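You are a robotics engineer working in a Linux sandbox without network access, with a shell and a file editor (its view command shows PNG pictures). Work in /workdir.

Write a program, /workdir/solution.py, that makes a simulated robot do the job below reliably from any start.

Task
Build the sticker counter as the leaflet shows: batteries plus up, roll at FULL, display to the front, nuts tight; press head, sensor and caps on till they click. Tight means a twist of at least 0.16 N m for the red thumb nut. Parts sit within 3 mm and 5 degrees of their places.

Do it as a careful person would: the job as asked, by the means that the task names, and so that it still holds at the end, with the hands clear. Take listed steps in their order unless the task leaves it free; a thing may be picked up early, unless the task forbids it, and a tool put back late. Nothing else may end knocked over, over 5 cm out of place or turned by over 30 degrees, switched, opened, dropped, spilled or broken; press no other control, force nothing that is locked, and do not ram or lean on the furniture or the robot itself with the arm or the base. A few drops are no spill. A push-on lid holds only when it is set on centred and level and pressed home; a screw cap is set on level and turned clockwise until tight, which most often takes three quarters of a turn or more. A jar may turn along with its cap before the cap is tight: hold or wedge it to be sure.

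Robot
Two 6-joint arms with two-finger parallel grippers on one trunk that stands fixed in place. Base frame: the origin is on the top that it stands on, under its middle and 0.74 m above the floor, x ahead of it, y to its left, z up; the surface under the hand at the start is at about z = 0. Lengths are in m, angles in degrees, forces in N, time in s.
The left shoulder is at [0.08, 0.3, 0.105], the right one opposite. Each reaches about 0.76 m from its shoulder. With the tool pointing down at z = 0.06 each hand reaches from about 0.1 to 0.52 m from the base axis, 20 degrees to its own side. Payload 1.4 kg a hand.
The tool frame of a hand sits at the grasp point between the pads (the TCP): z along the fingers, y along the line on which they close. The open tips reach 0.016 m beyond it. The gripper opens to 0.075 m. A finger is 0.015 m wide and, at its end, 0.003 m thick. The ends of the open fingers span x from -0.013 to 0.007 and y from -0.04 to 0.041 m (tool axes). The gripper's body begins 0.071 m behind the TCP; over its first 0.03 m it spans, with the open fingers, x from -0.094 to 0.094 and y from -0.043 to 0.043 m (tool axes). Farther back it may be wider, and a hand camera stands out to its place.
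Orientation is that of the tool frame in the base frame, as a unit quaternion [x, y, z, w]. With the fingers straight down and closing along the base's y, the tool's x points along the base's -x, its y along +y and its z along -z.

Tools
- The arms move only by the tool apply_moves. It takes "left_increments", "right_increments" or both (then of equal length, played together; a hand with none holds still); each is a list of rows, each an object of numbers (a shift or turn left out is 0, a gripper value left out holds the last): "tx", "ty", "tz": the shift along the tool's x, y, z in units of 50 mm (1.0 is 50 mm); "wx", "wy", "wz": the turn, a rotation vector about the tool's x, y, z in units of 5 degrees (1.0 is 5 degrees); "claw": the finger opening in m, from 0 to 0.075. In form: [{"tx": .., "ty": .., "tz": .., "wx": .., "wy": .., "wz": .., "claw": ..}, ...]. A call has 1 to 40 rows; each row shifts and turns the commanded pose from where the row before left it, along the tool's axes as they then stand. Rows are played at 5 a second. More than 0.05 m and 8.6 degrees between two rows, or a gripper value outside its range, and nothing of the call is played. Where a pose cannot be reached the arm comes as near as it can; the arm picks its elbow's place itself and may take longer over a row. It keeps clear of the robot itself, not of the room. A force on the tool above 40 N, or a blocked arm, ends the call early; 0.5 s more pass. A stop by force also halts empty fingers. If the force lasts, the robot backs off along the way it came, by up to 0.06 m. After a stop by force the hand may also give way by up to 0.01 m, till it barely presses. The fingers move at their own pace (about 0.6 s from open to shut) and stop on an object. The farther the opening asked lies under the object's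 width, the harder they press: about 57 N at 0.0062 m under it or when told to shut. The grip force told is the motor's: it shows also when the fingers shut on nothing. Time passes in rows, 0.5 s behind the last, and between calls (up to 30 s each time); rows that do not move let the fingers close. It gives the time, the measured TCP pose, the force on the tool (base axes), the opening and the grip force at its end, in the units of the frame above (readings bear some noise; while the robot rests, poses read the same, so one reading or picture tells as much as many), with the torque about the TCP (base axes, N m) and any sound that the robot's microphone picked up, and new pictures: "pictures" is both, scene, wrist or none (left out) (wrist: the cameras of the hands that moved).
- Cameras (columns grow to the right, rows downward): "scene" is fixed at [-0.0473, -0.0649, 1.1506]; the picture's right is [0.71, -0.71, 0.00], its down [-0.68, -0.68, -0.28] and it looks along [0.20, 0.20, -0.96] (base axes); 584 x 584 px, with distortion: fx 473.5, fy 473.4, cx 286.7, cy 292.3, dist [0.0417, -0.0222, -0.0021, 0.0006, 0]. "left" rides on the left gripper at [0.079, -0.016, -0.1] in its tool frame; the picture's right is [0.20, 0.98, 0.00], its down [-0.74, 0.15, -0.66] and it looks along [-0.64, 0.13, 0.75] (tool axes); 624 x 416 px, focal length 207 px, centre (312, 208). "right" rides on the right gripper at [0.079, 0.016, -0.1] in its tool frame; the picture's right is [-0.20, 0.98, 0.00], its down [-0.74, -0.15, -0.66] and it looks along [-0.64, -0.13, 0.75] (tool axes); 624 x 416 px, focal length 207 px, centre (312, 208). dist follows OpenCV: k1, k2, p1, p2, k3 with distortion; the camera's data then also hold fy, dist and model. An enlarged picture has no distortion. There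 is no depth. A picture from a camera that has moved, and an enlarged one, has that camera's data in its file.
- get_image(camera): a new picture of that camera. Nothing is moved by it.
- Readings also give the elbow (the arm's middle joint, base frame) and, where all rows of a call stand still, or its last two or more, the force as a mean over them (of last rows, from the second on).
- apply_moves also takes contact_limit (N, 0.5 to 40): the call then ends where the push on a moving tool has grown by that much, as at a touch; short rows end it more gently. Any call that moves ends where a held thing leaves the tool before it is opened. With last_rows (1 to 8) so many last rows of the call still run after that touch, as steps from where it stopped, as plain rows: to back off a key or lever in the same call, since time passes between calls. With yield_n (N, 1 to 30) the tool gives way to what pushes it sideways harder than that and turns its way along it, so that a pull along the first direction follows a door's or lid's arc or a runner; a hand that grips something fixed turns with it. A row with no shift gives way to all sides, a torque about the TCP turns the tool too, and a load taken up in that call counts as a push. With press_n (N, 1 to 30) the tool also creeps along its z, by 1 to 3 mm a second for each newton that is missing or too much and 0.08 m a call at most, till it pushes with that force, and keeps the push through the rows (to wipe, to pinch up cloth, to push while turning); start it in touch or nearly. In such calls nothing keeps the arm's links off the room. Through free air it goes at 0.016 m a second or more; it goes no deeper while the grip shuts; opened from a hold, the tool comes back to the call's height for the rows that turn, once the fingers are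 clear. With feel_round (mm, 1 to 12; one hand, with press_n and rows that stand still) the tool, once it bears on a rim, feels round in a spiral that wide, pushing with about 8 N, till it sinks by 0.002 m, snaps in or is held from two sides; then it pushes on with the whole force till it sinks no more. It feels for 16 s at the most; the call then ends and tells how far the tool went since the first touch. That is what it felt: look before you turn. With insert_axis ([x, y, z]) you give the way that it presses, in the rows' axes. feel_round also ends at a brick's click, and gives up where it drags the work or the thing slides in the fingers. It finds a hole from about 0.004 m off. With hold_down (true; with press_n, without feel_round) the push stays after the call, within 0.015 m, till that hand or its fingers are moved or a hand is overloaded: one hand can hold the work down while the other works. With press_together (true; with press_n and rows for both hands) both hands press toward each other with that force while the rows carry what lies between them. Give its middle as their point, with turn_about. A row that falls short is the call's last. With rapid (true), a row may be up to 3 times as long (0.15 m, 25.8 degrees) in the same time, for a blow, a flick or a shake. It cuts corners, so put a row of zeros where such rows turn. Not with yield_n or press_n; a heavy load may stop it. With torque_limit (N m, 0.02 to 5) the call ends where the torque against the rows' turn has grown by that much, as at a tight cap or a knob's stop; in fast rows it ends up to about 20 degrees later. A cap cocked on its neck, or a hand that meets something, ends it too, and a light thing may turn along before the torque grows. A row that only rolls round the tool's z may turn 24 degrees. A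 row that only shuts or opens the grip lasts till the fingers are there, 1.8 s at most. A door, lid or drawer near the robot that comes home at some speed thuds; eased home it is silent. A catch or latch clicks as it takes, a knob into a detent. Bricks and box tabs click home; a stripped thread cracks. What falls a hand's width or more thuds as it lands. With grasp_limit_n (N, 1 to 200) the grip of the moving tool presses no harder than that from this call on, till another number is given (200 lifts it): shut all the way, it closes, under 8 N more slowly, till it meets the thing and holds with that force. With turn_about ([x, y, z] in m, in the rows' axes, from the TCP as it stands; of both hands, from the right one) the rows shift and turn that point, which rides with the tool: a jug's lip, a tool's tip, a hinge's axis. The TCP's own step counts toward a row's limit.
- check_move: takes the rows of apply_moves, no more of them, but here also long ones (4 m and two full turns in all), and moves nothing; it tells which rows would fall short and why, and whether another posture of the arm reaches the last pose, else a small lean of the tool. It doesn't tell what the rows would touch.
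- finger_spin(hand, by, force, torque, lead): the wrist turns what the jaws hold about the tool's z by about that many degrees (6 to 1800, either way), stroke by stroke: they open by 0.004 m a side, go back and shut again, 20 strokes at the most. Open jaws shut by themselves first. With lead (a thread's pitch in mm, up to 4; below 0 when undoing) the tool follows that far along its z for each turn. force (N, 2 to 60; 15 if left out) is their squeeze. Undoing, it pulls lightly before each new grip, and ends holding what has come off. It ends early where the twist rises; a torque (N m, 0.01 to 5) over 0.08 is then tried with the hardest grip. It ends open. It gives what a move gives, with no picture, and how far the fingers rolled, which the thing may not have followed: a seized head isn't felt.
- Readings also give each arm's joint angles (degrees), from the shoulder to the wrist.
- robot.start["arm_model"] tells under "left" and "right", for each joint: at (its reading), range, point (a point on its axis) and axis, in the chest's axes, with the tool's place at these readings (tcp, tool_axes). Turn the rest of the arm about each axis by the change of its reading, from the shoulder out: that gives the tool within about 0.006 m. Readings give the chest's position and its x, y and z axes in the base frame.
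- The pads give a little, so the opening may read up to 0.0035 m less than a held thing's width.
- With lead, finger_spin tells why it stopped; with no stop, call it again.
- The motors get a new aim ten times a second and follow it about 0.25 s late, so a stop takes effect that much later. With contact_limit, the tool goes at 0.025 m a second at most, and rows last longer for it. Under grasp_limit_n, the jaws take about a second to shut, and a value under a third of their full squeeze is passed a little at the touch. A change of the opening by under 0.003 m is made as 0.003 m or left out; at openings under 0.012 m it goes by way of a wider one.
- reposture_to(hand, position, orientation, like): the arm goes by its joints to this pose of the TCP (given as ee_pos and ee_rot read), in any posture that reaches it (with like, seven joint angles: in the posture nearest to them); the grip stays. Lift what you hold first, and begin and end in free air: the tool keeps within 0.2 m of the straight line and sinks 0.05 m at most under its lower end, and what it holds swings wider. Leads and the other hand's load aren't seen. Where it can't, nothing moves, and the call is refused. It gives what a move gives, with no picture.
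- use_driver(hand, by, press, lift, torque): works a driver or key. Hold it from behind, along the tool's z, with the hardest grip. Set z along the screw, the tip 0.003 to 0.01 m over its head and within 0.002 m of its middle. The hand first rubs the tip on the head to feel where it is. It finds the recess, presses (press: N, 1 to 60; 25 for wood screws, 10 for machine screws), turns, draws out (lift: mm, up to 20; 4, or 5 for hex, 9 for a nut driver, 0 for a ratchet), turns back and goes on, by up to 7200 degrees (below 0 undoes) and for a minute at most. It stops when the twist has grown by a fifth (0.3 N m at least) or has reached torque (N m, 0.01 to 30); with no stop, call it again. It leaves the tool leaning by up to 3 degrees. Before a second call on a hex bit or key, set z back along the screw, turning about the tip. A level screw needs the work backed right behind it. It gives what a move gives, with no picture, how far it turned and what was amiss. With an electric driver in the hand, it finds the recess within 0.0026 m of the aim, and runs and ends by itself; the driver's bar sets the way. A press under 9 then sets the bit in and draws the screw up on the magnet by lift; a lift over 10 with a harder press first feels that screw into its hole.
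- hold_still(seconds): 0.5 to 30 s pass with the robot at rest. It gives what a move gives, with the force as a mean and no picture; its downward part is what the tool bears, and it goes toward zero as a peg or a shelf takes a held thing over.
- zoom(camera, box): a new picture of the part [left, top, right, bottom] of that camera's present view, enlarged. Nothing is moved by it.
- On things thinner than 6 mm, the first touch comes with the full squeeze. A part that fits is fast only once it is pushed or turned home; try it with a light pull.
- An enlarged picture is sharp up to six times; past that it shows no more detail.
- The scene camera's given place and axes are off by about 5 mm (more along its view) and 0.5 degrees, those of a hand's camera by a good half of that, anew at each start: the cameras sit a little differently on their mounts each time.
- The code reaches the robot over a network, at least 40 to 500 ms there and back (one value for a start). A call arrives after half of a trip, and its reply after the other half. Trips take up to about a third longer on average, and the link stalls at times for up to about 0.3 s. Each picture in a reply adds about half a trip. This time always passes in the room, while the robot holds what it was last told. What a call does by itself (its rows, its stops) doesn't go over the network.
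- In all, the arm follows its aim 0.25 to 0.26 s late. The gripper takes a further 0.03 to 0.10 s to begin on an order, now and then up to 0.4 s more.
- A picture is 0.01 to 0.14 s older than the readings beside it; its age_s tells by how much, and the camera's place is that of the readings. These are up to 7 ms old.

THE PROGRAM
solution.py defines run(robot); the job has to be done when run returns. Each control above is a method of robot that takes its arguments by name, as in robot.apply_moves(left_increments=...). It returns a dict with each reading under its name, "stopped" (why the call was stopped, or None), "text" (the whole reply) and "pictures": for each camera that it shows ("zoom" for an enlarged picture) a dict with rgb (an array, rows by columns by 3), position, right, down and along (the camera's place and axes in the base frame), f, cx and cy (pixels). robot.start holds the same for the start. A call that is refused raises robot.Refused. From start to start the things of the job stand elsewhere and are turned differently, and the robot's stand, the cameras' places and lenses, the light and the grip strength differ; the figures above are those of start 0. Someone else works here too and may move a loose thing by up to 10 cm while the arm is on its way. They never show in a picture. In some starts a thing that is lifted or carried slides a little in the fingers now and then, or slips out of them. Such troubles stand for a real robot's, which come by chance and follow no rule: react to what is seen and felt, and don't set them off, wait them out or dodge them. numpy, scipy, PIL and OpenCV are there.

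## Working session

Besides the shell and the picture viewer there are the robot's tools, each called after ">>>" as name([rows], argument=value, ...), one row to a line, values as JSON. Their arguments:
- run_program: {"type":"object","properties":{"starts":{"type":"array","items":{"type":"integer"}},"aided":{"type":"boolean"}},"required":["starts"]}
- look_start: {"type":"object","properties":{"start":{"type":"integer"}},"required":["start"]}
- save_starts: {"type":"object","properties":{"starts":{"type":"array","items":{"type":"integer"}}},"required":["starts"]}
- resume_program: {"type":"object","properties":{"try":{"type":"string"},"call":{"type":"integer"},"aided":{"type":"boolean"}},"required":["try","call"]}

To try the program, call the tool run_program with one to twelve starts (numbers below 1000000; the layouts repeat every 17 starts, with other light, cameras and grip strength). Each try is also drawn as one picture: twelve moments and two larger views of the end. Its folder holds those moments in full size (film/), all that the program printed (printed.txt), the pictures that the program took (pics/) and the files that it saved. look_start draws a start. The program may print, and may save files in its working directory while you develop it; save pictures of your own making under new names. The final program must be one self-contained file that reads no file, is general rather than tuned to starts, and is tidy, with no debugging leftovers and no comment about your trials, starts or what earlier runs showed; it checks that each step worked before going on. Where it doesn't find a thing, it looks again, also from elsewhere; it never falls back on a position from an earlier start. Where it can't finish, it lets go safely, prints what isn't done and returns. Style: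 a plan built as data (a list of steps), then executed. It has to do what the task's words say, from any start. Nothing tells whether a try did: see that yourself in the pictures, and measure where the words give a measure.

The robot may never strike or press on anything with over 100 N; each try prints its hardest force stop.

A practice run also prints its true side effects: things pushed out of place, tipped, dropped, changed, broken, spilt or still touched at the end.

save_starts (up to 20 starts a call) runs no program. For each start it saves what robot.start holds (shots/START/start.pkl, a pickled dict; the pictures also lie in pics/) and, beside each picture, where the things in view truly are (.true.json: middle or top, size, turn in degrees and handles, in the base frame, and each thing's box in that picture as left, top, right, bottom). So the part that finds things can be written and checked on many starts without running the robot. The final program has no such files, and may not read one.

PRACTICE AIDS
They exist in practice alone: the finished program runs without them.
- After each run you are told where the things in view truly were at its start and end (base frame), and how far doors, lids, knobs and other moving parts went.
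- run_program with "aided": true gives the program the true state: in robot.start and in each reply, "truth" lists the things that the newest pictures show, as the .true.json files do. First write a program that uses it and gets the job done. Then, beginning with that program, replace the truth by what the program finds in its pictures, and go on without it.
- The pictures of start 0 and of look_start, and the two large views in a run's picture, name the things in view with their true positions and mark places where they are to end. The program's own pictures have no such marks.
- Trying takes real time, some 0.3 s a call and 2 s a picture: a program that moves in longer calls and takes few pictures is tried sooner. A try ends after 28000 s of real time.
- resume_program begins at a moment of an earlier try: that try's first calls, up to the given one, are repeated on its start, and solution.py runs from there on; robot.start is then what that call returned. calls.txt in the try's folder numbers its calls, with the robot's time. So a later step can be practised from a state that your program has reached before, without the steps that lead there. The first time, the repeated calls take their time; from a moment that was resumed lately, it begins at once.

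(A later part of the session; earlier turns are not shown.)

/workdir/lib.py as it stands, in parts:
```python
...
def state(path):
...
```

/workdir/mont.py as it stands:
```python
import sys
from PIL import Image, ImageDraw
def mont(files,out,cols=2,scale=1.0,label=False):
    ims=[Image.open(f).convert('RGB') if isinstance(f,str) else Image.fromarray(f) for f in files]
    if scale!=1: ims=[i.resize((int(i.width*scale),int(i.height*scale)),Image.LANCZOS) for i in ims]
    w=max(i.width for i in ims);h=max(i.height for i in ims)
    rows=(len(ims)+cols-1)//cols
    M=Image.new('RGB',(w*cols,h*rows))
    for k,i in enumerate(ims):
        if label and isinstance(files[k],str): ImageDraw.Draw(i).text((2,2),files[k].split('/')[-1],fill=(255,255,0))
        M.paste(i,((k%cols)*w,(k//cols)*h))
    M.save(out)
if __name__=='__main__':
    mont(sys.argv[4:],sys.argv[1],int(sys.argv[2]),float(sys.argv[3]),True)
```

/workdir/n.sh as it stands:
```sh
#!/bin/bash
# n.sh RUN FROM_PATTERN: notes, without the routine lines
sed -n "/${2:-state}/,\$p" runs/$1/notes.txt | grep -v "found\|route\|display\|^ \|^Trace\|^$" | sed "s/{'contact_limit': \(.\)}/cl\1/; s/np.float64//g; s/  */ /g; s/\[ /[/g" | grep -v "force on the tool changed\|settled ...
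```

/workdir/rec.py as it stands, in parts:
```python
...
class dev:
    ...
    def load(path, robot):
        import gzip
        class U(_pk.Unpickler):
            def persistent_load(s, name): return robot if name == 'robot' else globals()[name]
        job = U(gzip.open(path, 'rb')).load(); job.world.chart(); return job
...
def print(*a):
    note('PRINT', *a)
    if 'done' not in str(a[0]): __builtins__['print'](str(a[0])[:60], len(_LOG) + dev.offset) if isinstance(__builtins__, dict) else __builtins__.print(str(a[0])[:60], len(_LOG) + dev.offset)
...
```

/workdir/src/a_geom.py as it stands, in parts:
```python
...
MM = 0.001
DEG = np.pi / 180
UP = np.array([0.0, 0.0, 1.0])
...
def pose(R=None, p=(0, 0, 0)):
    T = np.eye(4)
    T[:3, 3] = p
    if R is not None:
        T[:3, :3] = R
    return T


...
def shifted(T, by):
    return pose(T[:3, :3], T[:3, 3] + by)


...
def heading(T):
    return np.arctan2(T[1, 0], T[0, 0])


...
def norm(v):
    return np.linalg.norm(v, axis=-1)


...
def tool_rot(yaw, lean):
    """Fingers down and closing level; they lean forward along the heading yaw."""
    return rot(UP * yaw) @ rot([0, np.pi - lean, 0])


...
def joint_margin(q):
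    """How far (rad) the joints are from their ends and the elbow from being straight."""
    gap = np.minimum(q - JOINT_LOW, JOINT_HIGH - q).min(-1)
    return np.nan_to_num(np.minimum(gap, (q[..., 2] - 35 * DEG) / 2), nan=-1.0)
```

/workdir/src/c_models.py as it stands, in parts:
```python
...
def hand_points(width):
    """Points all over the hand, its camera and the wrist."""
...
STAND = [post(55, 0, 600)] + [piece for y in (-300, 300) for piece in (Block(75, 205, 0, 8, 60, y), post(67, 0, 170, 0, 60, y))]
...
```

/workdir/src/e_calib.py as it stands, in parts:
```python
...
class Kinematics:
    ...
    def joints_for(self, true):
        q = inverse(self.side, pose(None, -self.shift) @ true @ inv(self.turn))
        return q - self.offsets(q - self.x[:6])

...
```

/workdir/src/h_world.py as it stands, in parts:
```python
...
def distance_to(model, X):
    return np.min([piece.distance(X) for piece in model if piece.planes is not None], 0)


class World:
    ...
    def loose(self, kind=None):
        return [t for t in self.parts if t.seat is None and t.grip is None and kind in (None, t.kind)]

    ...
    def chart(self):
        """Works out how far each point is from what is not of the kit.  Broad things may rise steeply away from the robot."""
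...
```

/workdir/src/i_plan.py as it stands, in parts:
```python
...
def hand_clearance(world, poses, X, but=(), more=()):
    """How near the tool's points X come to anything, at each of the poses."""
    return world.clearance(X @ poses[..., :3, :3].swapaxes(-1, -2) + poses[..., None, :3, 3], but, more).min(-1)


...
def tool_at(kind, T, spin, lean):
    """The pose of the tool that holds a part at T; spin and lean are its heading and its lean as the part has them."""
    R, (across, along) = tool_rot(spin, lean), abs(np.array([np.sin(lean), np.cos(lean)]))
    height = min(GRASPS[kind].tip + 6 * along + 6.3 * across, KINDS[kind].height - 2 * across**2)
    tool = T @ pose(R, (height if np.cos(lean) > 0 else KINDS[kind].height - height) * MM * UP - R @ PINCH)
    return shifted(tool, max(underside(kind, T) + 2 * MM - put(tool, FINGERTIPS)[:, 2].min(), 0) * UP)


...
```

```bash
cd /workdir && cat > t.py <<'E'
from lib import *
job=state('runs/017_start18/state00.pkl');w=job.world;w.chart()
b=min(w.loose('bush'),key=lambda p:p.T[0,3]);print(b.T[:3,3])
for p in w.parts:
    if norm(p.T[:3,3]-b.T[:3,3])<.16: print(p.kind,p.T[:3,3])
arm=job.arms[0]
X=hand_points(.046)
for lean in (10,0,-7,-15,-25,-31,-35,-42):
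    row=[]
    for yaw in range(-120,121,15):
        T=tool_at('bush',b.T,yaw*DEG-heading(b.T),lean*DEG)
        S=np.array([shifted(T,UP*h) for h in (0,.018,.035)])
        q=arm.kinematics.joints_for(S);m=joint_margin(q).min()/DEG
        ot=(T[2,:3]@X[X[:,2]<-0.03].T).min()+T[2,3]
        P=X@S[:,:3,:3].swapaxes(-1,-2)+S[:,None,:3,3]
        gs=distance_to(STAND,P.reshape(-1,3)).min();g=hand_clearance(w,S,X,[b]).min()
        if m>0: row.append('%d:m%.0f t%.0f s%.0f g%.0f'%(yaw,m,ot/MM,gs/MM,g/MM))
    print(lean,' | '.join(row))
chk=pickle.load(open('runs/018_start1/chk.pkl','rb'))
print(chk[0][-1].keys())
for d,z,yaw,lean,n,r in chk:
    if d<=.1 and z<.02: print(d,z,yaw,lean,r['text'][:150].replace('\n',' '))
E
python3 t.py
```

```text
[0.09 0.58 0.  ]
bush [0.09 0.58 0.  ]
10 -30:m4 t58 s122 g26 | -15:m19 t58 s134 g29 | 0:m29 t58 s135 g30 | 15:m32 t58 s133 g25 | 30:m34 t58 s118 g17 | 45:m36 t58 s104 g14 | 60:m38 t58 s91 g19 | 75:m38 t58 s91 g22 | 90:m39 t58 s94 g20 | 105:m38 t58 s90 g16 | 120:m37 t58 s99 g16
0 -30:m10 t59 s111 g32 | -15:m26 t59 s128 g29 | 0:m29 t59 s136 g28 | 15:m29 t59 s136 g21 | 30:m29 t59 s134 g10 | 45:m29 t59 s117 g3 | 60:m28 t59 s109 g4 | 75:m28 t59 s111 g4 | 90:m28 t59 s114 g4 | 105:m28 t59 s108 g3 | 120:m29 t59 s114 g4
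-7 -30:m15 t52 s106 g37 | -15:m30 t52 s126 g30 | 0:m28 t52 s136 g27 | 15:m26 t52 s138 g19 | 30:m24 t52 s138 g9 | 45:m23 t52 s125 g0 | 60:m22 t52 s120 g1 | 75:m21 t52 s124 g0 | 90:m21 t52 s126 g0 | 105:m21 t52 s120 g0 | 120:m22 t52 s123 g0
-15 -45:m3 t43 s76 g34 | -30:m20 t43 s100 g40 | -15:m31 t43 s122 g33 | 0:m27 t43 s135 g27 | 15:m23 t43 s141 g18 | 30:m19 t43 s145 g5 | 45:m16 t43 s136 g0 | 60:m14 t43 s134 g0 | 75:m12 t43 s139 g0 | 90:m12 t43 s141 g0 | 105:m13 t43 s134 g0 | 120:m15 t43 s135 g0
-25 -45:m8 t24 s65 g23 | -30:m26 t24 s93 g34 | -15:m31 t24 s118 g38 | 0:m24 t24 s135 g27 | 15:m17 t24 s143 g17 | 30:m12 t24 s148 g4 | 45:m7 t24 s150 g0 | 60:m4 t24 s153 g0 | 75:m2 t24 s160 g0 | 90:m2 t24 s162 g0 | 105:m3 t24 s155 g0 | 120:m6 t24 s152 g0
-31 -45:m11 t13 s61 g17 | -30:m30 t13 s91 g34 | -15:m30 t13 s116 g40 | 0:m22 t13 s134 g28 | 15:m14 t13 s145 g17 | 30:m7 t13 s147 g4 | 45:m2 t13 s150 g0 | 120:m0 t13 s154 g0
-35 -45:m13 t5 s59 g16 | -30:m32 t5 s89 g34 | -15:m29 t5 s115 g40 | 0:m20 t5 s134 g29 | 15:m11 t5 s146 g17 | 30:m4 t5 s147 g3
-42 -45:m17 t-9 s59 g3 | -30:m37 t-9 s88 g34 | -15:m28 t-9 s113 g40 | 0:m17 t-9 s133 g33 | 15:m7 t-9 s147 g16
dict_keys(['stopped', 'text', 'left hand would fall short', 'pictures'])
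0.085 0.012 0 15 left hand would fall short: row 2, 3, 4, 5, 6, 7, 8 (row 2: the arm would meet the robot's body; short by 0.006 m and 1.0 degrees; no clear posture re
0.085 0.012 0 0 left hand would fall short: row 3, 4, 5, 6, 7, 8 (row 3: the arm would meet the robot's body; short by 0.017 m and 0.0 degrees; no clear posture reach
0.085 0.012 0 -7 left hand would fall short: row 3, 4, 5, 6, 7, 8 (row 3: the arm would meet the robot's body; short by 0.011 m and 1.0 degrees; no clear posture reach
0.085 0.012 0 -15 left hand would fall short: row 4, 5, 6, 7, 8 (row 4: the arm would meet the robot's body; short by 0.018 m and 3.0 degrees; no clear posture reaches 
0.085 0.012 0 -25 left hand would fall short: row 4, 5, 6, 7, 8 (row 4: the arm would meet the robot's body; short by 0.005 m and 2.0 degrees; no clear posture reaches 
0.085 0.012 0 -35 left hand would fall short: row 5, 6, 7, 8 (row 5: the arm would meet the robot's body; short by 0.007 m and 3.0 degrees; no clear posture reaches the
0.085 0.012 30 15 left hand would fall short: row 5, 6, 7, 8 (row 5: the arm would meet the robot's body; short by 0.012 m and 5.0 degrees; no clear posture reaches the
0.085 0.012 30 0 left hand would fall short: row 7, 8 (row 7: the arm would meet the robot's body; short by 0.007 m and 0.0 degrees; no clear posture reaches the last 
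0.085 0.012 30 -7 left hand would fall short: row 7, 8 (row 7: the arm would meet the robot's body; short by 0.005 m and 0.0 degrees; no clear posture reaches the last 
0.085 0.012 30 -15 left hand would fall short: row 8 (row 8: the arm would meet the robot's body; short by 0.008 m and 0.0 degrees; no clear posture reaches the last pos
0.085 0.012 30 -25 every row is in reach
0.085 0.012 30 -35 every row is in reach
0.085 0.012 60 15 left hand would fall short: row 7, 8, 9, 10, 11, 12 (row 7: the arm would meet the robot's body; short by 0.005 m and 3.0 degrees; no clear posture re
0.085 0.012 60 0 left hand would fall short: row 8, 9 (row 8: the arm would meet the robot's body; short by 0.01 m and 6.0 degrees; no clear posture reaches the last p
0.085 0.012 60 -7 left hand would fall short: row 8, 9 (row 8: the arm would meet the robot's body; short by 0.007 m and 4.0 degrees; no clear posture reaches the last 
0.085 0.012 60 -15 left hand would fall short: row 9 (row 9: the arm would meet the robot's body; short by 0.01 m and 6.0 degrees; no clear posture reaches the last pose
0.085 0.012 60 -25 left hand would fall short: row 10 (row 10: the arm would meet the robot's body; short by 0.006 m and 4.0 degrees; another posture of the arm reaches 
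0.085 0.012 60 -35 every row is in reach
0.085 0.012 90 15 left hand would fall short: row 9, 10, 11, 12, 13, 14, 15, 16 (row 9: the arm would meet the robot's body; short by 0.004 m and 4.0 degrees; no clear 
0.085 0.012 90 0 left hand would fall short: row 10, 11, 12, 13, 14, 15, 16 (row 10: the arm would meet the robot's body; short by 0.007 m and 7.0 degrees; no clear po
0.085 0.012 90 -7 left hand would fall short: row 10, 11, 12, 13, 14, 15, 16 (row 10: the arm would meet the robot's body; short by 0.007 m and 7.0 degrees; no clear po
0.085 0.012 90 -15 left hand would fall short: row 10, 11, 12, 13, 14, 15, 16 (row 10: the arm would meet the robot's body; short by 0.005 m and 5.0 degrees; no clear po
0.085 0.012 90 -25 left hand would fall short: row 11, 12, 13, 14, 15 (row 11: the arm would meet the robot's body; short by 0.003 m and 3.0 degrees; no clear posture re
0.085 0.012 90 -35 left hand would fall short: row 12, 13, 14 (row 12: the arm would meet the robot's body; short by 0.006 m and 6.0 degrees; no clear posture reaches th
0.085 0.012 110 15 left hand would fall short: row 11, 12, 13, 14, 15, 16, 17, 18, 19 (row 11: the arm would meet the robot's body; short by 0.004 m and 6.0 degrees; no 
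0.085 0.012 110 0 left hand would fall short: row 11, 12, 13, 14, 15, 16, 17, 18, 19 (row 11: the arm would meet the robot's body; short by 0.004 m and 5.0 degrees; no 
0.085 0.012 110 -7 left hand would fall short: row 11, 12, 13, 14, 15, 16, 17, 18, 19 (row 11: the arm would meet the robot's body; short by 0.003 m and 4.0 degrees; no 
0.085 0.012 110 -15 left hand would fall short: row 11, 12, 13, 14, 15, 16, 17, 18, 19 (row 11: the arm would meet the robot's body; short by 0.002 m and 3.0 degrees; no 
0.085 0.012 110 -25 left hand would fall short: row 12, 13, 14, 15, 16, 17 (row 12: the arm would meet the robot's body; short by 0.006 m and 7.0 degrees; no clear postur
0.085 0.012 110 -35 left hand would fall short: row 13, 14, 15, 16, 17 (row 13: the arm would meet the robot's body; short by 0.005 m and 7.0 degrees; no clear posture re
0.085 0.012 -30 15 left hand would fall short: row 2, 3, 4, 5, 6, 7, 8 (row 2: the arm would meet the robot's body; short by 0.009 m and 3.0 degrees; no clear posture re
0.085 0.012 -30 0 left hand would fall short: row 3, 4, 5, 6, 7, 8 (row 3: the arm would meet the robot's body; short by 0.019 m and 6.0 degrees; no clear posture reach
0.085 0.012 -30 -7 left hand would fall short: row 3, 4, 5, 6, 7, 8 (row 3: the arm would meet the robot's body; short by 0.013 m and 4.0 degrees; no clear posture reach
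0.085 0.012 -30 -15 left hand would fall short: row 3, 4, 5, 6, 7, 8 (row 3: the arm would meet the robot's body; short by 0.004 m and 1.0 degrees; no clear posture reach
0.085 0.012 -30 -25 left hand would fall short: row 5, 6, 7, 8, 9 (row 5: the arm would meet the robot's body; short by 0.012 m and 5.0 degrees; no clear posture reaches 
0.085 0.012 -30 -35 left hand would fall short: row 7, 8, 9, 10 (row 7: the arm would meet the robot's body; short by 0.013 m and 7.0 degrees; no clear posture reaches th
0.085 0.012 -60 15 left hand would fall short: row 4, 5, 6, 7, 8, 9, 10, 11, 12 (row 4: the arm would meet the robot's body; short by 0.008 m and 6.0 degrees; no clear p
0.085 0.012 -60 0 left hand would fall short: row 5, 6, 7, 8, 9, 10, 11, 12 (row 5: the arm would meet the robot's body; short by 0.008 m and 5.0 degrees; no clear post
0.085 0.012 -60 -7 left hand would fall short: row 6, 7, 8, 9, 10, 11, 12 (row 6: the arm would meet the robot's body; short by 0.01 m and 7.0 degrees; no clear posture 
0.085 0.012 -60 -15 left hand would fall short: row 6, 7, 8, 9, 10, 11, 12 (row 6: the arm would meet the robot's body; short by 0.003 m and 2.0 degrees; no clear posture
0.085 0.012 -60 -25 left hand would fall short: row 8, 9, 10, 11, 12, 13 (row 8: the arm would meet the robot's body; short by 0.004 m and 2.0 degrees; no clear posture r
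0.085 0.012 -60 -35 left hand would fall short: row 9, 10, 11, 12, 13 (row 9: the arm would meet the robot's body; short by 0.007 m and 5.0 degrees; no clear posture reac
0.085 0.012 -90 15 left hand would fall short: row 10, 11, 12, 13, 14, 15, 16, 17 (row 10: the arm would meet the robot's body; short by 0.006 m and 7.0 degrees; no clea
0.085 0.012 -90 0 left hand would fall short: row 10, 11, 12, 13, 14, 15, 16 (row 10: the arm would meet the robot's body; short by 0.007 m and 7.0 degrees; no clear po
0.085 0.012 -90 -7 left hand would fall short: row 10, 11, 12, 13, 14, 15, 16 (row 10: the arm would meet the robot's body; short by 0.006 m and 7.0 degrees; no clear po
0.085 0.012 -90 -15 left hand would fall short: row 11, 12, 13, 14, 15, 16, 17 (row 11: the arm would meet the robot's body; short by 0.005 m and 6.0 degrees; no clear po
0.085 0.012 -90 -25 left hand would fall short: row 12, 13, 14, 15 (row 12: the arm would meet the robot's body; short by 0.007 m and 7.0 degrees; no clear posture reache
0.085 0.012 -90 -35 left hand would fall short: row 12, 13, 14, 16, 17 (row 12: the arm would meet the robot's body; short by 0.005 m and 6.0 degrees; no clear posture re
0.085 0.012 -110 15 left hand would fall short: row 11, 12, 13, 14, 15, 16, 17, 18, 19 (row 11: the arm would meet the robot's body; short by 0.004 m and 5.0 degrees; no 
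0.085 0.012 -110 0 left hand would fall short: row 11, 12, 13, 14, 15, 16, 17, 18, 19 (row 11: the arm would meet the robot's body; short by 0.003 m and 4.0 degrees; no 
0.085 0.012 -110 -7 left hand would fall short: row 11, 12, 13, 14, 15, 16, 17, 18, 19 (row 11: the arm would meet the robot's body; short by 0.003 m and 3.0 degrees; no 
0.085 0.012 -110 -15 left hand would fall short: row 12, 13, 14, 15, 16, 17, 18, 19 (row 12: the arm would meet the robot's body; short by 0.006 m and 7.0 degrees; no clea
0.085 0.012 -110 -25 left hand would fall short: row 12, 13, 14, 15, 16, 17, 18, 19 (row 12: the arm would meet the robot's body; short by 0.006 m and 7.0 degrees; no clea
0.085 0.012 -110 -35 left hand would fall short: row 13, 14, 15, 16, 17 (row 13: the arm would meet the robot's body; short by 0.005 m and 7.0 degrees; no clear posture re
0.1 0.012 0 15 left hand would fall short: row 2, 3, 4, 5, 6, 7 (row 2: the arm would meet the robot's body; short by 0.011 m and 2.0 degrees; no clear posture reach
0.1 0.012 0 0 left hand would fall short: row 3, 4, 5, 6, 7 (row 3: the arm would meet the robot's body; short by 0.021 m and 0.0 degrees; no clear posture reaches 
0.1 0.012 0 -7 left hand would fall short: row 3, 4, 5, 6, 7 (row 3: the arm would meet the robot's body; short by 0.015 m and 1.0 degrees; no clear posture reaches 
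0.1 0.012 0 -15 left hand would fall short: row 3, 4, 5, 6, 7 (row 3: the arm would meet the robot's body; short by 0.004 m and 1.0 degrees; no clear posture reaches 
0.1 0.012 0 -25 left hand would fall short: row 5, 6, 7 (row 5: the arm would meet the robot's body; short by 0.014 m and 0.0 degrees; no clear posture reaches the la
0.1 0.012 0 -35 every row is in reach
0.1 0.012 30 15 left hand would fall short: row 6, 7, 8 (row 6: the arm would meet the robot's body; short by 0.011 m and 0.0 degrees; no clear posture reaches the la
0.1 0.012 30 0 left hand would fall short: row 8 (row 8: the arm would meet the robot's body; short by 0.013 m and 0.0 degrees; no clear posture reaches the last pos
0.1 0.012 30 -7 left hand would fall short: row 8 (row 8: the arm would meet the robot's body; short by 0.005 m and 0.0 degrees; no clear posture reaches the last pos
0.1 0.012 30 -15 every row is in reach
0.1 0.012 30 -25 every row is in reach
0.1 0.012 30 -35 every row is in reach
0.1 0.012 60 15 left hand would fall short: row 8, 9, 10, 11, 12 (row 8: the arm would meet the robot's body; short by 0.006 m and 5.0 degrees; no clear posture reach
0.1 0.012 60 0 left hand would fall short: row 9 (row 9: the arm would meet the robot's body; short by 0.009 m and 7.0 degrees; no clear posture reaches the last pos
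0.1 0.012 60 -7 left hand would fall short: row 9 (row 9: the arm would meet the robot's body; short by 0.005 m and 4.0 degrees; another posture of the arm reaches th
0.1 0.012 60 -15 every row is in reach
0.1 0.012 60 -25 every row is in reach
0.1 0.012 60 -35 every row is in reach
0.1 0.012 90 15 left hand would fall short: row 10, 11, 12, 13, 14, 15, 16 (row 10: the arm would meet the robot's body; short by 0.002 m and 3.0 degrees; no clear po
0.1 0.012 90 0 left hand would fall short: row 11, 12, 13, 14, 15, 16 (row 11: the arm would meet the robot's body; short by 0.005 m and 6.0 degrees; no clear postur
0.1 0.012 90 -7 left hand would fall short: row 11, 12, 13, 14, 15, 16 (row 11: the arm would meet the robot's body; short by 0.004 m and 4.0 degrees; no clear postur
0.1 0.012 90 -15 left hand would fall short: row 12, 13, 14, 15, 16 (row 12: the arm would meet the robot's body; short by 0.006 m and 7.0 degrees; no clear posture re
0.1 0.012 90 -25 left hand would fall short: row 13, 14, 15 (row 13: the arm would meet the robot's body; short by 0.005 m and 6.0 degrees; no clear posture reaches th
0.1 0.012 90 -35 left hand would fall short: row 14 (row 14: the arm would meet the robot's body; short by 0.006 m and 7.0 degrees; another posture of the arm reaches 
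0.1 0.012 110 15 left hand would fall short: row 13, 14, 15, 16, 17, 18, 19 (row 13: the arm would meet the robot's body; short by 0.003 m and 5.0 degrees; no clear po
0.1 0.012 110 0 left hand would fall short: row 13, 14, 15, 16, 17, 18, 19 (row 13: the arm would meet the robot's body; short by 0.005 m and 7.0 degrees; no clear po
0.1 0.012 110 -7 left hand would fall short: row 13, 14, 15, 16, 17, 18, 19 (row 13: the arm would meet the robot's body; short by 0.005 m and 7.0 degrees; no clear po
0.1 0.012 110 -15 left hand would fall short: row 13, 14, 15, 16, 17, 18, 19 (row 13: the arm would meet the robot's body; short by 0.004 m and 6.0 degrees; no clear po
0.1 0.012 110 -25 left hand would fall short: row 13, 14, 15, 16, 17 (row 13: the arm would meet the robot's body; short by 0.003 m and 5.0 degrees; no clear posture re
0.1 0.012 110 -35 left hand would fall short: row 14, 15, 16, 17 (row 14: the arm would meet the robot's body; short by 0.003 m and 5.0 degrees; no clear posture reache
0.1 0.012 -30 15 left hand would fall short: row 2, 3, 4, 5, 6, 7, 8 (row 2: the arm would meet the robot's body; short by 0.005 m and 2.0 degrees; no clear posture re
0.1 0.012 -30 0 left hand would fall short: row 3, 4, 5, 6, 7, 8 (row 3: the arm would meet the robot's body; short by 0.012 m and 5.0 degrees; no clear posture reach
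0.1 0.012 -30 -7 left hand would fall short: row 3, 4, 5, 6, 7, 8 (row 3: the arm would meet the robot's body; short by 0.005 m and 2.0 degrees; no clear posture reach
0.1 0.012 -30 -15 left hand would fall short: row 4, 5, 6, 7, 8 (row 4: the arm would meet the robot's body; short by 0.01 m and 4.0 degrees; no clear posture reaches t
0.1 0.012 -30 -25 left hand would fall short: row 6, 7, 8, 9 (row 6: the arm would meet the robot's body; short by 0.004 m and 2.0 degrees; no clear posture reaches the
0.1 0.012 -30 -35 left hand would fall short: row 10 (row 10: the arm would meet the robot's body; short by 0.013 m and 0.0 degrees; no clear posture reaches the last p
0.1 0.012 -60 15 left hand would fall short: row 5, 6, 7, 8, 9, 10, 11, 12 (row 5: the arm would meet the robot's body; short by 0.008 m and 7.0 degrees; no clear post
0.1 0.012 -60 0 left hand would fall short: row 9, 10, 11, 12 (row 9: the arm would meet the robot's body; short by 0.009 m and 7.0 degrees; no clear posture reaches 
0.1 0.012 -60 -7 left hand would fall short: row 9, 10, 11, 12 (row 9: the arm would meet the robot's body; short by 0.006 m and 5.0 degrees; another posture of the ar
0.1 0.012 -60 -15 every row is in reach
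0.1 0.012 -60 -25 left hand would fall short: row 12, 13 (row 12: the arm would meet the robot's body; short by 0.013 m and 0.0 degrees; no clear posture reaches the la
0.1 0.012 -60 -35 left hand would fall short: row 12, 13 (row 12: the arm would meet the robot's body; short by 0.01 m and 0.0 degrees; no clear posture reaches the las
0.1 0.012 -90 15 left hand would fall short: row 11, 12, 13, 14, 15, 16, 17 (row 11: the arm would meet the robot's body; short by 0.004 m and 5.0 degrees; no clear po
0.1 0.012 -90 0 left hand would fall short: row 11, 12, 13, 14, 15, 16 (row 11: the arm would meet the robot's body; short by 0.005 m and 6.0 degrees; no clear postur
0.1 0.012 -90 -7 left hand would fall short: row 11, 12, 13, 14, 15, 16 (row 11: the arm would meet the robot's body; short by 0.003 m and 4.0 degrees; no clear postur
0.1 0.012 -90 -15 left hand would fall short: row 13, 14, 15, 16, 17 (row 13: the arm would meet the robot's body; short by 0.005 m and 6.0 degrees; no clear posture re
0.1 0.012 -90 -25 left hand would fall short: row 13, 14, 15 (row 13: the arm would meet the robot's body; short by 0.004 m and 5.0 degrees; another posture of the arm 
0.1 0.012 -90 -35 left hand would fall short: row 14 (row 14: the arm would meet the robot's body; short by 0.006 m and 7.0 degrees; another posture of the arm reaches 
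0.1 0.012 -110 15 left hand would fall short: row 14, 15, 16, 17, 18, 19 (row 14: the arm would meet the robot's body; short by 0.005 m and 7.0 degrees; no clear postur
0.1 0.012 -110 0 left hand would fall short: row 13, 14, 15, 16, 17, 18, 19 (row 13: the arm would meet the robot's body; short by 0.002 m and 3.0 degrees; no clear po
0.1 0.012 -110 -7 left hand would fall short: row 13, 14, 15, 16, 17, 18, 19 (row 13: the arm would meet the robot's body; short by 0.002 m and 3.0 degrees; no clear po
0.1 0.012 -110 -15 left hand would fall short: row 14, 15, 16, 17, 18, 19 (row 14: the arm would meet the robot's body; short by 0.005 m and 7.0 degrees; no clear postur
0.1 0.012 -110 -25 left hand would fall short: row 14, 15, 16, 17, 18, 19 (row 14: the arm would meet the robot's body; short by 0.005 m and 7.0 degrees; no clear postur
0.1 0.012 -110 -35 left hand would fall short: row 14, 15, 16, 17 (row 14: the arm would meet the robot's body; short by 0.002 m and 3.0 degrees; no clear posture reache
```

View /workdir/start0/pics/000_scene.png

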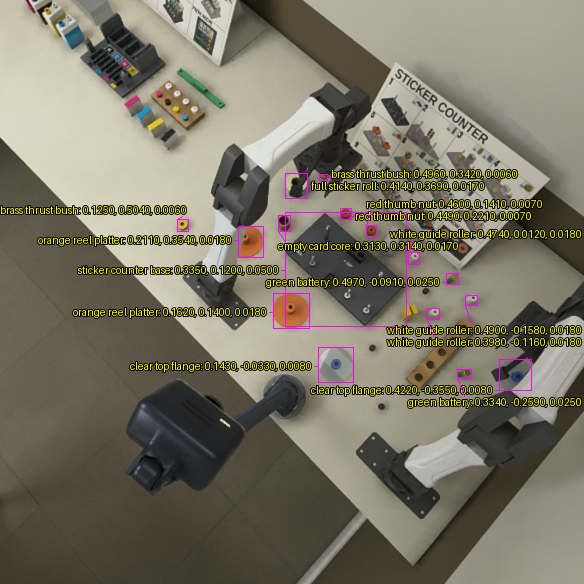

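```bash
cd /workdir && sed -i "s/key=lambda p:p.T\[0,3\]/key=lambda p:abs(p.T[1,3]-.33)/; /^chk=/,\$d" t.py && python3 t.py
```

```text
[0.15 0.33 0.  ]
platter [0.29 0.34 0.  ]
core [0.15 0.42 0.  ]
bush [0.15 0.33 0.  ]
10 -90:m11 t58 s-30 g-30 | -75:m13 t58 s-25 g-25 | -60:m16 t58 s-28 g-28 | -45:m18 t58 s-33 g-33 | -30:m20 t58 s-35 g-35 | -15:m21 t58 s-47 g-47 | 0:m21 t58 s-61 g-61 | 15:m21 t58 s-58 g-58 | 30:m21 t58 s-57 g-57 | 45:m21 t58 s-57 g-57 | 60:m21 t58 s-36 g-36 | 75:m19 t58 s-35 g-35 | 90:m17 t58 s-28 g-28 | 105:m14 t58 s-25 g-25 | 120:m12 t58 s-28 g-28
0 -120:m3 t59 s-58 g-58 | -105:m11 t59 s-41 g-41 | -90:m13 t59 s-30 g-30 | -75:m15 t59 s-26 g-26 | -60:m17 t59 s-25 g-25 | -45:m19 t59 s-25 g-25 | -30:m20 t59 s-29 g-29 | -15:m21 t59 s-48 g-48 | 0:m22 t59 s-61 g-61 | 15:m22 t59 s-59 g-59 | 30:m22 t59 s-58 g-58 | 45:m21 t59 s-55 g-55 | 60:m21 t59 s-36 g-36 | 75:m19 t59 s-23 g-23 | 90:m18 t59 s-26 g-26 | 105:m16 t59 s-26 g-26 | 120:m14 t59 s-28 g-28
-7 -120:m8 t52 s-58 g-58 | -105:m11 t52 s-41 g-41 | -90:m14 t52 s-30 g-30 | -75:m16 t52 s-26 g-26 | -60:m17 t52 s-23 g-23 | -45:m19 t52 s-18 g-18 | -30:m19 t52 s-29 g-29 | -15:m20 t52 s-49 g-49 | 0:m20 t52 s-55 g-55 | 15:m20 t52 s-50 g-50 | 30:m20 t52 s-51 g-51 | 45:m20 t52 s-55 g-55 | 60:m19 t52 s-35 g-35 | 75:m19 t52 s-19 g-19 | 90:m18 t52 s-22 g-22 | 105:m17 t52 s-25 g-25 | 120:m15 t52 s-28 g-28
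-15 -120:m8 t43 s-58 g-58 | -105:m12 t43 s-41 g-41 | -90:m14 t43 s-30 g-30 | -75:m16 t43 s-25 g-25 | -60:m17 t43 s-19 g-19 | -45:m18 t43 s-14 g-14 | -30:m18 t43 s-29 g-29 | -15:m18 t43 s-43 g-43 | 0:m18 t43 s-40 g-40 | 15:m18 t43 s-35 g-35 | 30:m18 t43 s-37 g-37 | 45:m18 t43 s-44 g-44 | 60:m18 t43 s-36 g-36 | 75:m18 t43 s-19 g-19 | 90:m17 t43 s-16 g-16 | 105:m17 t43 s-22 g-22 | 120:m15 t43 s-28 g-28
-25 -120:m8 t24 s-58 g-58 | -105:m12 t24 s-41 g-41 | -90:m15 t24 s-30 g-30 | -75:m16 t24 s-22 g-22 | -60:m16 t24 s-11 g-11 | -45:m16 t24 s-14 g-14 | -30:m15 t24 s-25 g-25 | -15:m15 t24 s-26 g-26 | 0:m14 t24 s-19 g-19 | 15:m14 t24 s-14 g-14 | 30:m14 t24 s-16 g-16 | 45:m15 t24 s-25 g-25 | 60:m15 t24 s-26 g-26 | 75:m16 t24 s-19 g-19 | 90:m16 t24 s-8 g-8 | 105:m16 t24 s-18 g-18 | 120:m15 t24 s-28 g-28
-31 -120:m9 t13 s-57 g-57 | -105:m13 t13 s-41 g-41 | -90:m15 t13 s-30 g-30 | -75:m16 t13 s-18 g-18 | -60:m15 t13 s-6 g-6 | -45:m15 t13 s-13 g-13 | -30:m14 t13 s-17 g-17 | -15:m13 t13 s-14 g-14 | 0:m12 t13 s-6 g-6 | 15:m12 t13 s-1 g-1 | 30:m12 t13 s-3 g-7 | 45:m13 t13 s-12 g-12 | 60:m13 t13 s-17 g-17 | 75:m14 t13 s-15 g-15 | 90:m15 t13 s-8 g-8 | 105:m16 t13 s-14 g-14 | 120:m15 t13 s-27 g-27
-35 -120:m10 t5 s-58 g-58 | -105:m14 t5 s-41 g-41 | -90:m15 t5 s-30 g-30 | -75:m15 t5 s-16 g-16 | -60:m15 t5 s-6 g-6 | -45:m14 t5 s-11 g-11 | -30:m13 t5 s-10 g-10 | -15:m12 t5 s-5 g-6 | 0:m11 t5 s3 g1 | 15:m11 t5 s8 g-2 | 30:m11 t5 s6 g-7 | 45:m11 t5 s-3 g-3 | 60:m12 t5 s-9 g-9 | 75:m13 t5 s-11 g-11 | 90:m14 t5 s-8 g-8 | 105:m15 t5 s-10 g-10 | 120:m16 t5 s-25 g-25
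-42 -120:m13 t-9 s-58 g-58 | -105:m15 t-9 s-41 g-41 | -90:m16 t-9 s-29 g-29 | -75:m15 t-9 s-11 g-11 | -60:m14 t-9 s-4 g-4 | -45:m12 t-9 s-3 g-3 | -30:m11 t-9 s2 g-0 | -15:m9 t-9 s10 g-6 | 0:m8 t-9 s19 g-0 | 15:m8 t-9 s24 g-2 | 30:m8 t-9 s21 g-7 | 45:m9 t-9 s14 g-0 | 60:m10 t-9 s5 g-12 | 75:m12 t-9 s-1 g-9 | 90:m13 t-9 s-4 g-4 | 105:m15 t-9 s-5 g-8 | 120:m16 t-9 s-22 g-22
```

```bash
cd /workdir && W=170 ./n.sh 017_start18 "BUSH 1" | head -40; python3 - <<'E'
from lib import *
chk=pickle.load(open('runs/018_start1/chk.pkl','rb'))
import collections
D=collections.defaultdict(dict)
for d,z,yaw,lean,n,r in chk: D[d,z][yaw,lean]='.' if 'every row' in r['text'] else 'X' if 'body' in r['text'] else '?'
for k,v in D.items():
    print(k,' '.join('%d:'%y+''.join(v.get((y,l),' ') for l in (15,0,-7,-15,-25,-35)) for y in (-110,-90,-60,-30,0,30,60,90,110)))
E
```

```text
[176] BUSH 1
[176] direct left 3.7 [0. 135. -15.]
[178] hover 0.81 sup 0.71 [-1. 2.2 4.1] [0.5 0.7 -0. ]
[181] gripped 26.9 moved [0.5 -0.1 -0.3] F [1.3 1.1 0.3]
[185] in hand sup 0.77 n 239 [-0.1 -1.1 -0. -0.3 -0. -0.1] 9
[185] base sup 0.72 n 453 [-0.1 -0.1 -0.2 -0.7 -0.4 -0.1]
[188] over 101.9 [-0.1 -0.9] tilt [0. 0.] F [1.2 0. 0.4] w 26.7
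[191] in hand sup 0.77 n 238 [-0.1 0.1 -0. -0. 0. 0.1] 9
[191] base sup 0.76 n 407 [-0.1 -0.1 -0.1 -0.7 -0.4 0.4]
[193] over 88.5 [-0.3 0.2] tilt [0.1 0.1] F [-0.5 0.7 -1.5] w 26.7
[194] stopped at 19.1 [0.5 0.6] tilt [0.1 -0.1] F [-0.2 -0.6 1.5] w 26.7
[197] placed sup 0.64 n 257 col 0.80 [0.3 -0.2 0.1]
[197] BUSH 2
[197] direct left 16.3 [-35. -60. -150.]
[197] chosen left 12.3 [-35. -60. 135.] [200. 490. 0.]
[197] SETBACK there is no clear way None
[197] look at [154.7 330.5 20. ] left
[200] look at [154.7 330.5 20. ] left
[203] look at [154.7 330.5 20. ] right
[207] direct left 13.1 [-25. 90. -150.]
[207] chosen left 12.0 [-35. -60. 135.] [200. 490. 0.]
[210] hover 0.93 sup 0.74 [1.2 -5.9 0.4] [0.1 0. 0. ]
[214] left {} stopped in row 1 (left hand): the arm was blocked (forearm on something outside); the commanded pose is now the measured one F [-0.3 0.2 0.4]
[216] left {} stopped in row 1 (left hand): the arm was blocked (forearm on something outside); the commanded pose is now the measured one F [-0.3 0.7 1.2]
[217] left {} stopped in row 2 (left hand): the arm was blocked (forearm on something outside); the commanded pose is now the measured one F [-1.8 0.4 1.4]
[218] left {} stopped in row 2 (left hand): the arm was blocked (forearm on something outside); the commanded pose is now the measured one F [-0.1 -0.3 1.8]
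[219] gripped 0 moved [0.2 -0.1 -0.5] F [-0.2 -1.4 1.9]
[221] SETBACK the fingers missed the bush None
[221] look at [154. 335.8 20. ] left
[224] look at [154. 335.8 20. ] left
[227] look at [154. 335.8 20. ] right
[231] PLATTER 1
[231] direct left 0.3 [5. 30. -15.]
[234] hover 0.76 sup 0.72 [-0.7 3.1 0.4] [0.4 0.4 -0. ]
[240] gripped 23.5 moved [0.7 0.4 -0.2] F [-0.4 0.3 0.5]
[244] in hand sup 0.72 n 291 [-0.5 0.1 0. -0.8 0. -0.1] 9
[244] base sup 0.74 n 263 [-0.1 -0.1 0.1 -0.7 0.6 -0.2]
[245] over 102.9 [-0.7 -0.1] tilt [0.4 0. ] F [0.8 -0.1 -0.1] w 23.2
[248] in hand sup 0.72 n 291 [-0. 0. 0. -0. -0. 0.] 9
[248] base sup 0.73 n 265 [-0. -0.2 0.1 -0.3 0.9 0.2]
(0.085, 0.012) -110:XXXXXX -90:XXXXXX -60:XXXXXX -30:XXXXXX 0:XXXXXX 30:XXXX.. 60:XXXXX. 90:XXXXXX 110:XXXXXX
(0.085, 0.04) -110:XXXXXX -90:XXXXXX -60:XXXXXX -30:XXXXXX 0:XXXXXX 30:XX.... 60:XXXXXX 90:XXXXXX 110:XXXXXX
(0.1, 0.012) -110:XXXXXX -90:XXXXXX -60:XXX.XX -30:XXXXXX 0:XXXXX. 30:XXX... 60:XXX... 90:XXXXXX 110:XXXXXX
(0.1, 0.04) -110:XXXXXX -90:XXXXXX -60:XXX... -30:XXXXX. 0:XXXXX. 30:X..... 60:XXX... 90:XXXXXX 110:XXXXXX
(0.115, 0.012) -110:XXXXXX -90:XXX... -60:X..... -30:XXXXX. 0:XXXXX. 30:X..... 60:X..... 90:XXXX.. 110:XXXXXX
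(0.115, 0.04) -110:XXXXXX -90:XXX... -60:X..... -30:XXXX.. 0:XXXX.. 30:...... 60:X..... 90:XXXX.. 110:XXXXXX
(0.135, 0.012) -110:...... -90:...... -60:...... -30:XXXX.. 0:XXXX.. 30:...... 60:...... 90:...... 110:......
(0.135, 0.04) -110:...... -90:...... -60:...... -30:XXX... 0:XXX... 30:...... 60:...... 90:...... 110:......
(0.16, 0.012) -110:...... -90:...... -60:...... -30:X..... 0:XX.... 30:...... 60:...... 90:...... 110:......
(0.16, 0.04) -110:...... -90:...... -60:...... -30:X..... 0:X..... 30:...... 60:...... 90:...... 110:......
```

```bash
cd /workdir && python3 - <<'E'
from lib import *
st,log=load('runs/017_start18',False)
for i in range(207,220):
    n,kw,r=log[i]
    if isinstance(r,str) or 'left_ee_pos' not in r: continue
    print(i+1,n,len(kw.get('left_increments',[])),np.array(r['left_ee_pos']).round(3).tolist(),r['left_joint angles'],r['left_elbow'],(r['stopped'] or '')[:90])
E
ls runs/017_start18/film | head -20; grep -n "side eff\|Side" -A6 runs/017_start18/*.txt | head
```

```text
208 apply_moves 0 [0.222, 0.31, 0.171] [-3.1, -23.5, 0.0, 111.6, 80.6, 89.1, -4.3] [-0.0252, 0.295, 0.347] 
209 apply_moves 16 [0.154, 0.329, 0.054] [27.1, -3.0, 0.0, 139.8, 73.3, 106.9, -28.5] [0.0659, 0.297, 0.369] 
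211 apply_moves 1 [0.155, 0.324, 0.054] [29.0, -2.4, 0.0, 139.4, 73.3, 106.6, -28.0] [0.068, 0.2961, 0.3688] 
212 apply_moves 3 [0.15, 0.326, 0.028] [29.0, 2.8, 0.0, 143.0, 66.4, 106.5, -27.4] [0.0889, 0.2842, 0.3689] 
213 apply_moves 1 [0.15, 0.327, 0.031] [28.9, 3.5, 0.0, 142.3, 67.7, 106.5, -27.4] [0.092, 0.282, 0.3691] 
214 apply_moves 1 [0.146, 0.328, 0.036] [29.1, 3.6, 0.0, 142.0, 69.6, 106.4, -27.4] [0.092, 0.282, 0.3691] stopped in row 1 (left hand): the arm was blocked (forearm on something outside); the comm
215 apply_moves 1 [0.146, 0.329, 0.042] [28.9, 5.1, 0.0, 140.8, 71.5, 106.4, -27.5] [0.0979, 0.2788, 0.368] 
216 apply_moves 1 [0.142, 0.33, 0.048] [29.2, 4.9, 0.0, 140.5, 73.6, 106.3, -27.5] [0.0969, 0.279, 0.3681] stopped in row 1 (left hand): the arm was blocked (forearm on something outside); the comm
217 apply_moves 2 [0.139, 0.332, 0.06] [28.9, 6.6, 0.0, 139.1, 77.6, 106.3, -27.6] [0.1039, 0.2759, 0.367] stopped in row 2 (left hand): the arm was blocked (forearm on something outside); the comm
218 apply_moves 2 [0.136, 0.334, 0.072] [28.8, 8.2, 0.0, 137.7, 81.6, 106.4, -27.7] [0.1102, 0.2719, 0.3658] stopped in row 2 (left hand): the arm was blocked (forearm on something outside); the comm
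219 apply_moves 3 [0.136, 0.334, 0.071] [29.0, 8.0, 0.0, 137.7, 81.4, 106.4, -27.6] [0.1102, 0.2719, 0.3658] 
220 apply_moves 3 [0.136, 0.334, 0.072] [29.0, 8.1, 0.0, 137.7, 81.6, 106.4, -27.6] [0.1102, 0.2719, 0.3658] 
00_0s.png
01_38s.png
02_112s.png
03_169s.png
04_259s.png
05_365s.png
06_464s.png
07_648s.png
08_900s.png
09_1107s.png
10_1304s.png
11_1461s.png
```

```bash
cd /workdir && cat > t.py <<'E'
from lib import *
from scipy.optimize import differential_evolution as de
chk=pickle.load(open('runs/018_start1/chk.pkl','rb'))
P=np.array([[pose(tool_rot(yaw*DEG,lean*DEG),(d,0,z+h)) for h in (0,.02,.04)] for d,z,yaw,lean,n,r in chk])
ok=np.array(['every row' in c[-1]['text'] for c in chk])
print(len(ok),ok.sum())
def gaps(X,H):
    W=X@P[...,:3,:3].swapaxes(-1,-2)+P[...,None,:3,3]
    r=norm(W[...,:2]);return np.hypot(r,(W[...,2]-H).clip(0)).min((1,2))
def report(name,g):
    ts=np.arange(.02,.09,.001);e=[((g>t)!=ok).sum() for t in ts];t=ts[np.argmin(e)]
    print(name,'best t %.0f errors %d; safe t %.0f keeps %d'%(t/MM,min(e),g[~ok].max()/MM,(g>g[~ok].max()).sum()))
for H in (.06,.1,.17,.4): report('now H%.2f'%H,gaps(hand_points(.046),H))
def model(p):
    cx,cy,cz,cr,by,bx,bz,br,H=p
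    a=gaps(np.array([[cx,cy,cz]])*MM,H*MM)-cr*MM
    b=gaps(np.array([[bx,by,bz],[bx,-by,bz]])*MM,H*MM)-br*MM
    return np.minimum(a,b)
def loss(p): return np.log1p(np.exp(-(2*ok-1)*model(p)/.001).clip(None,1e3)).sum()
r=de(loss,[(40,130),(-50,50),(-160,-50),(40,120),(0,70),(-60,40),(-160,-40),(40,120),(20,300)],maxiter=120,popsize=12,seed=0,polish=False)
print(r.x,r.fun,((model(r.x)>0)!=ok).sum())
E
time python3 t.py
```

```text
540 272
now H0.06 best t 68 errors 70; safe t 97 keeps 103
now H0.10 best t 58 errors 46; safe t 76 keeps 170
now H0.17 best t 58 errors 52; safe t 65 keeps 188
now H0.40 best t 58 errors 52; safe t 65 keeps 188
[ 94.24 -21.14 -75.84  68.8    3.44 -21.79 -62.01 117.92 113.49] 27.463629774742195 13
real	0m11.122s
user	0m10.562s
sys	0m0.256s
```

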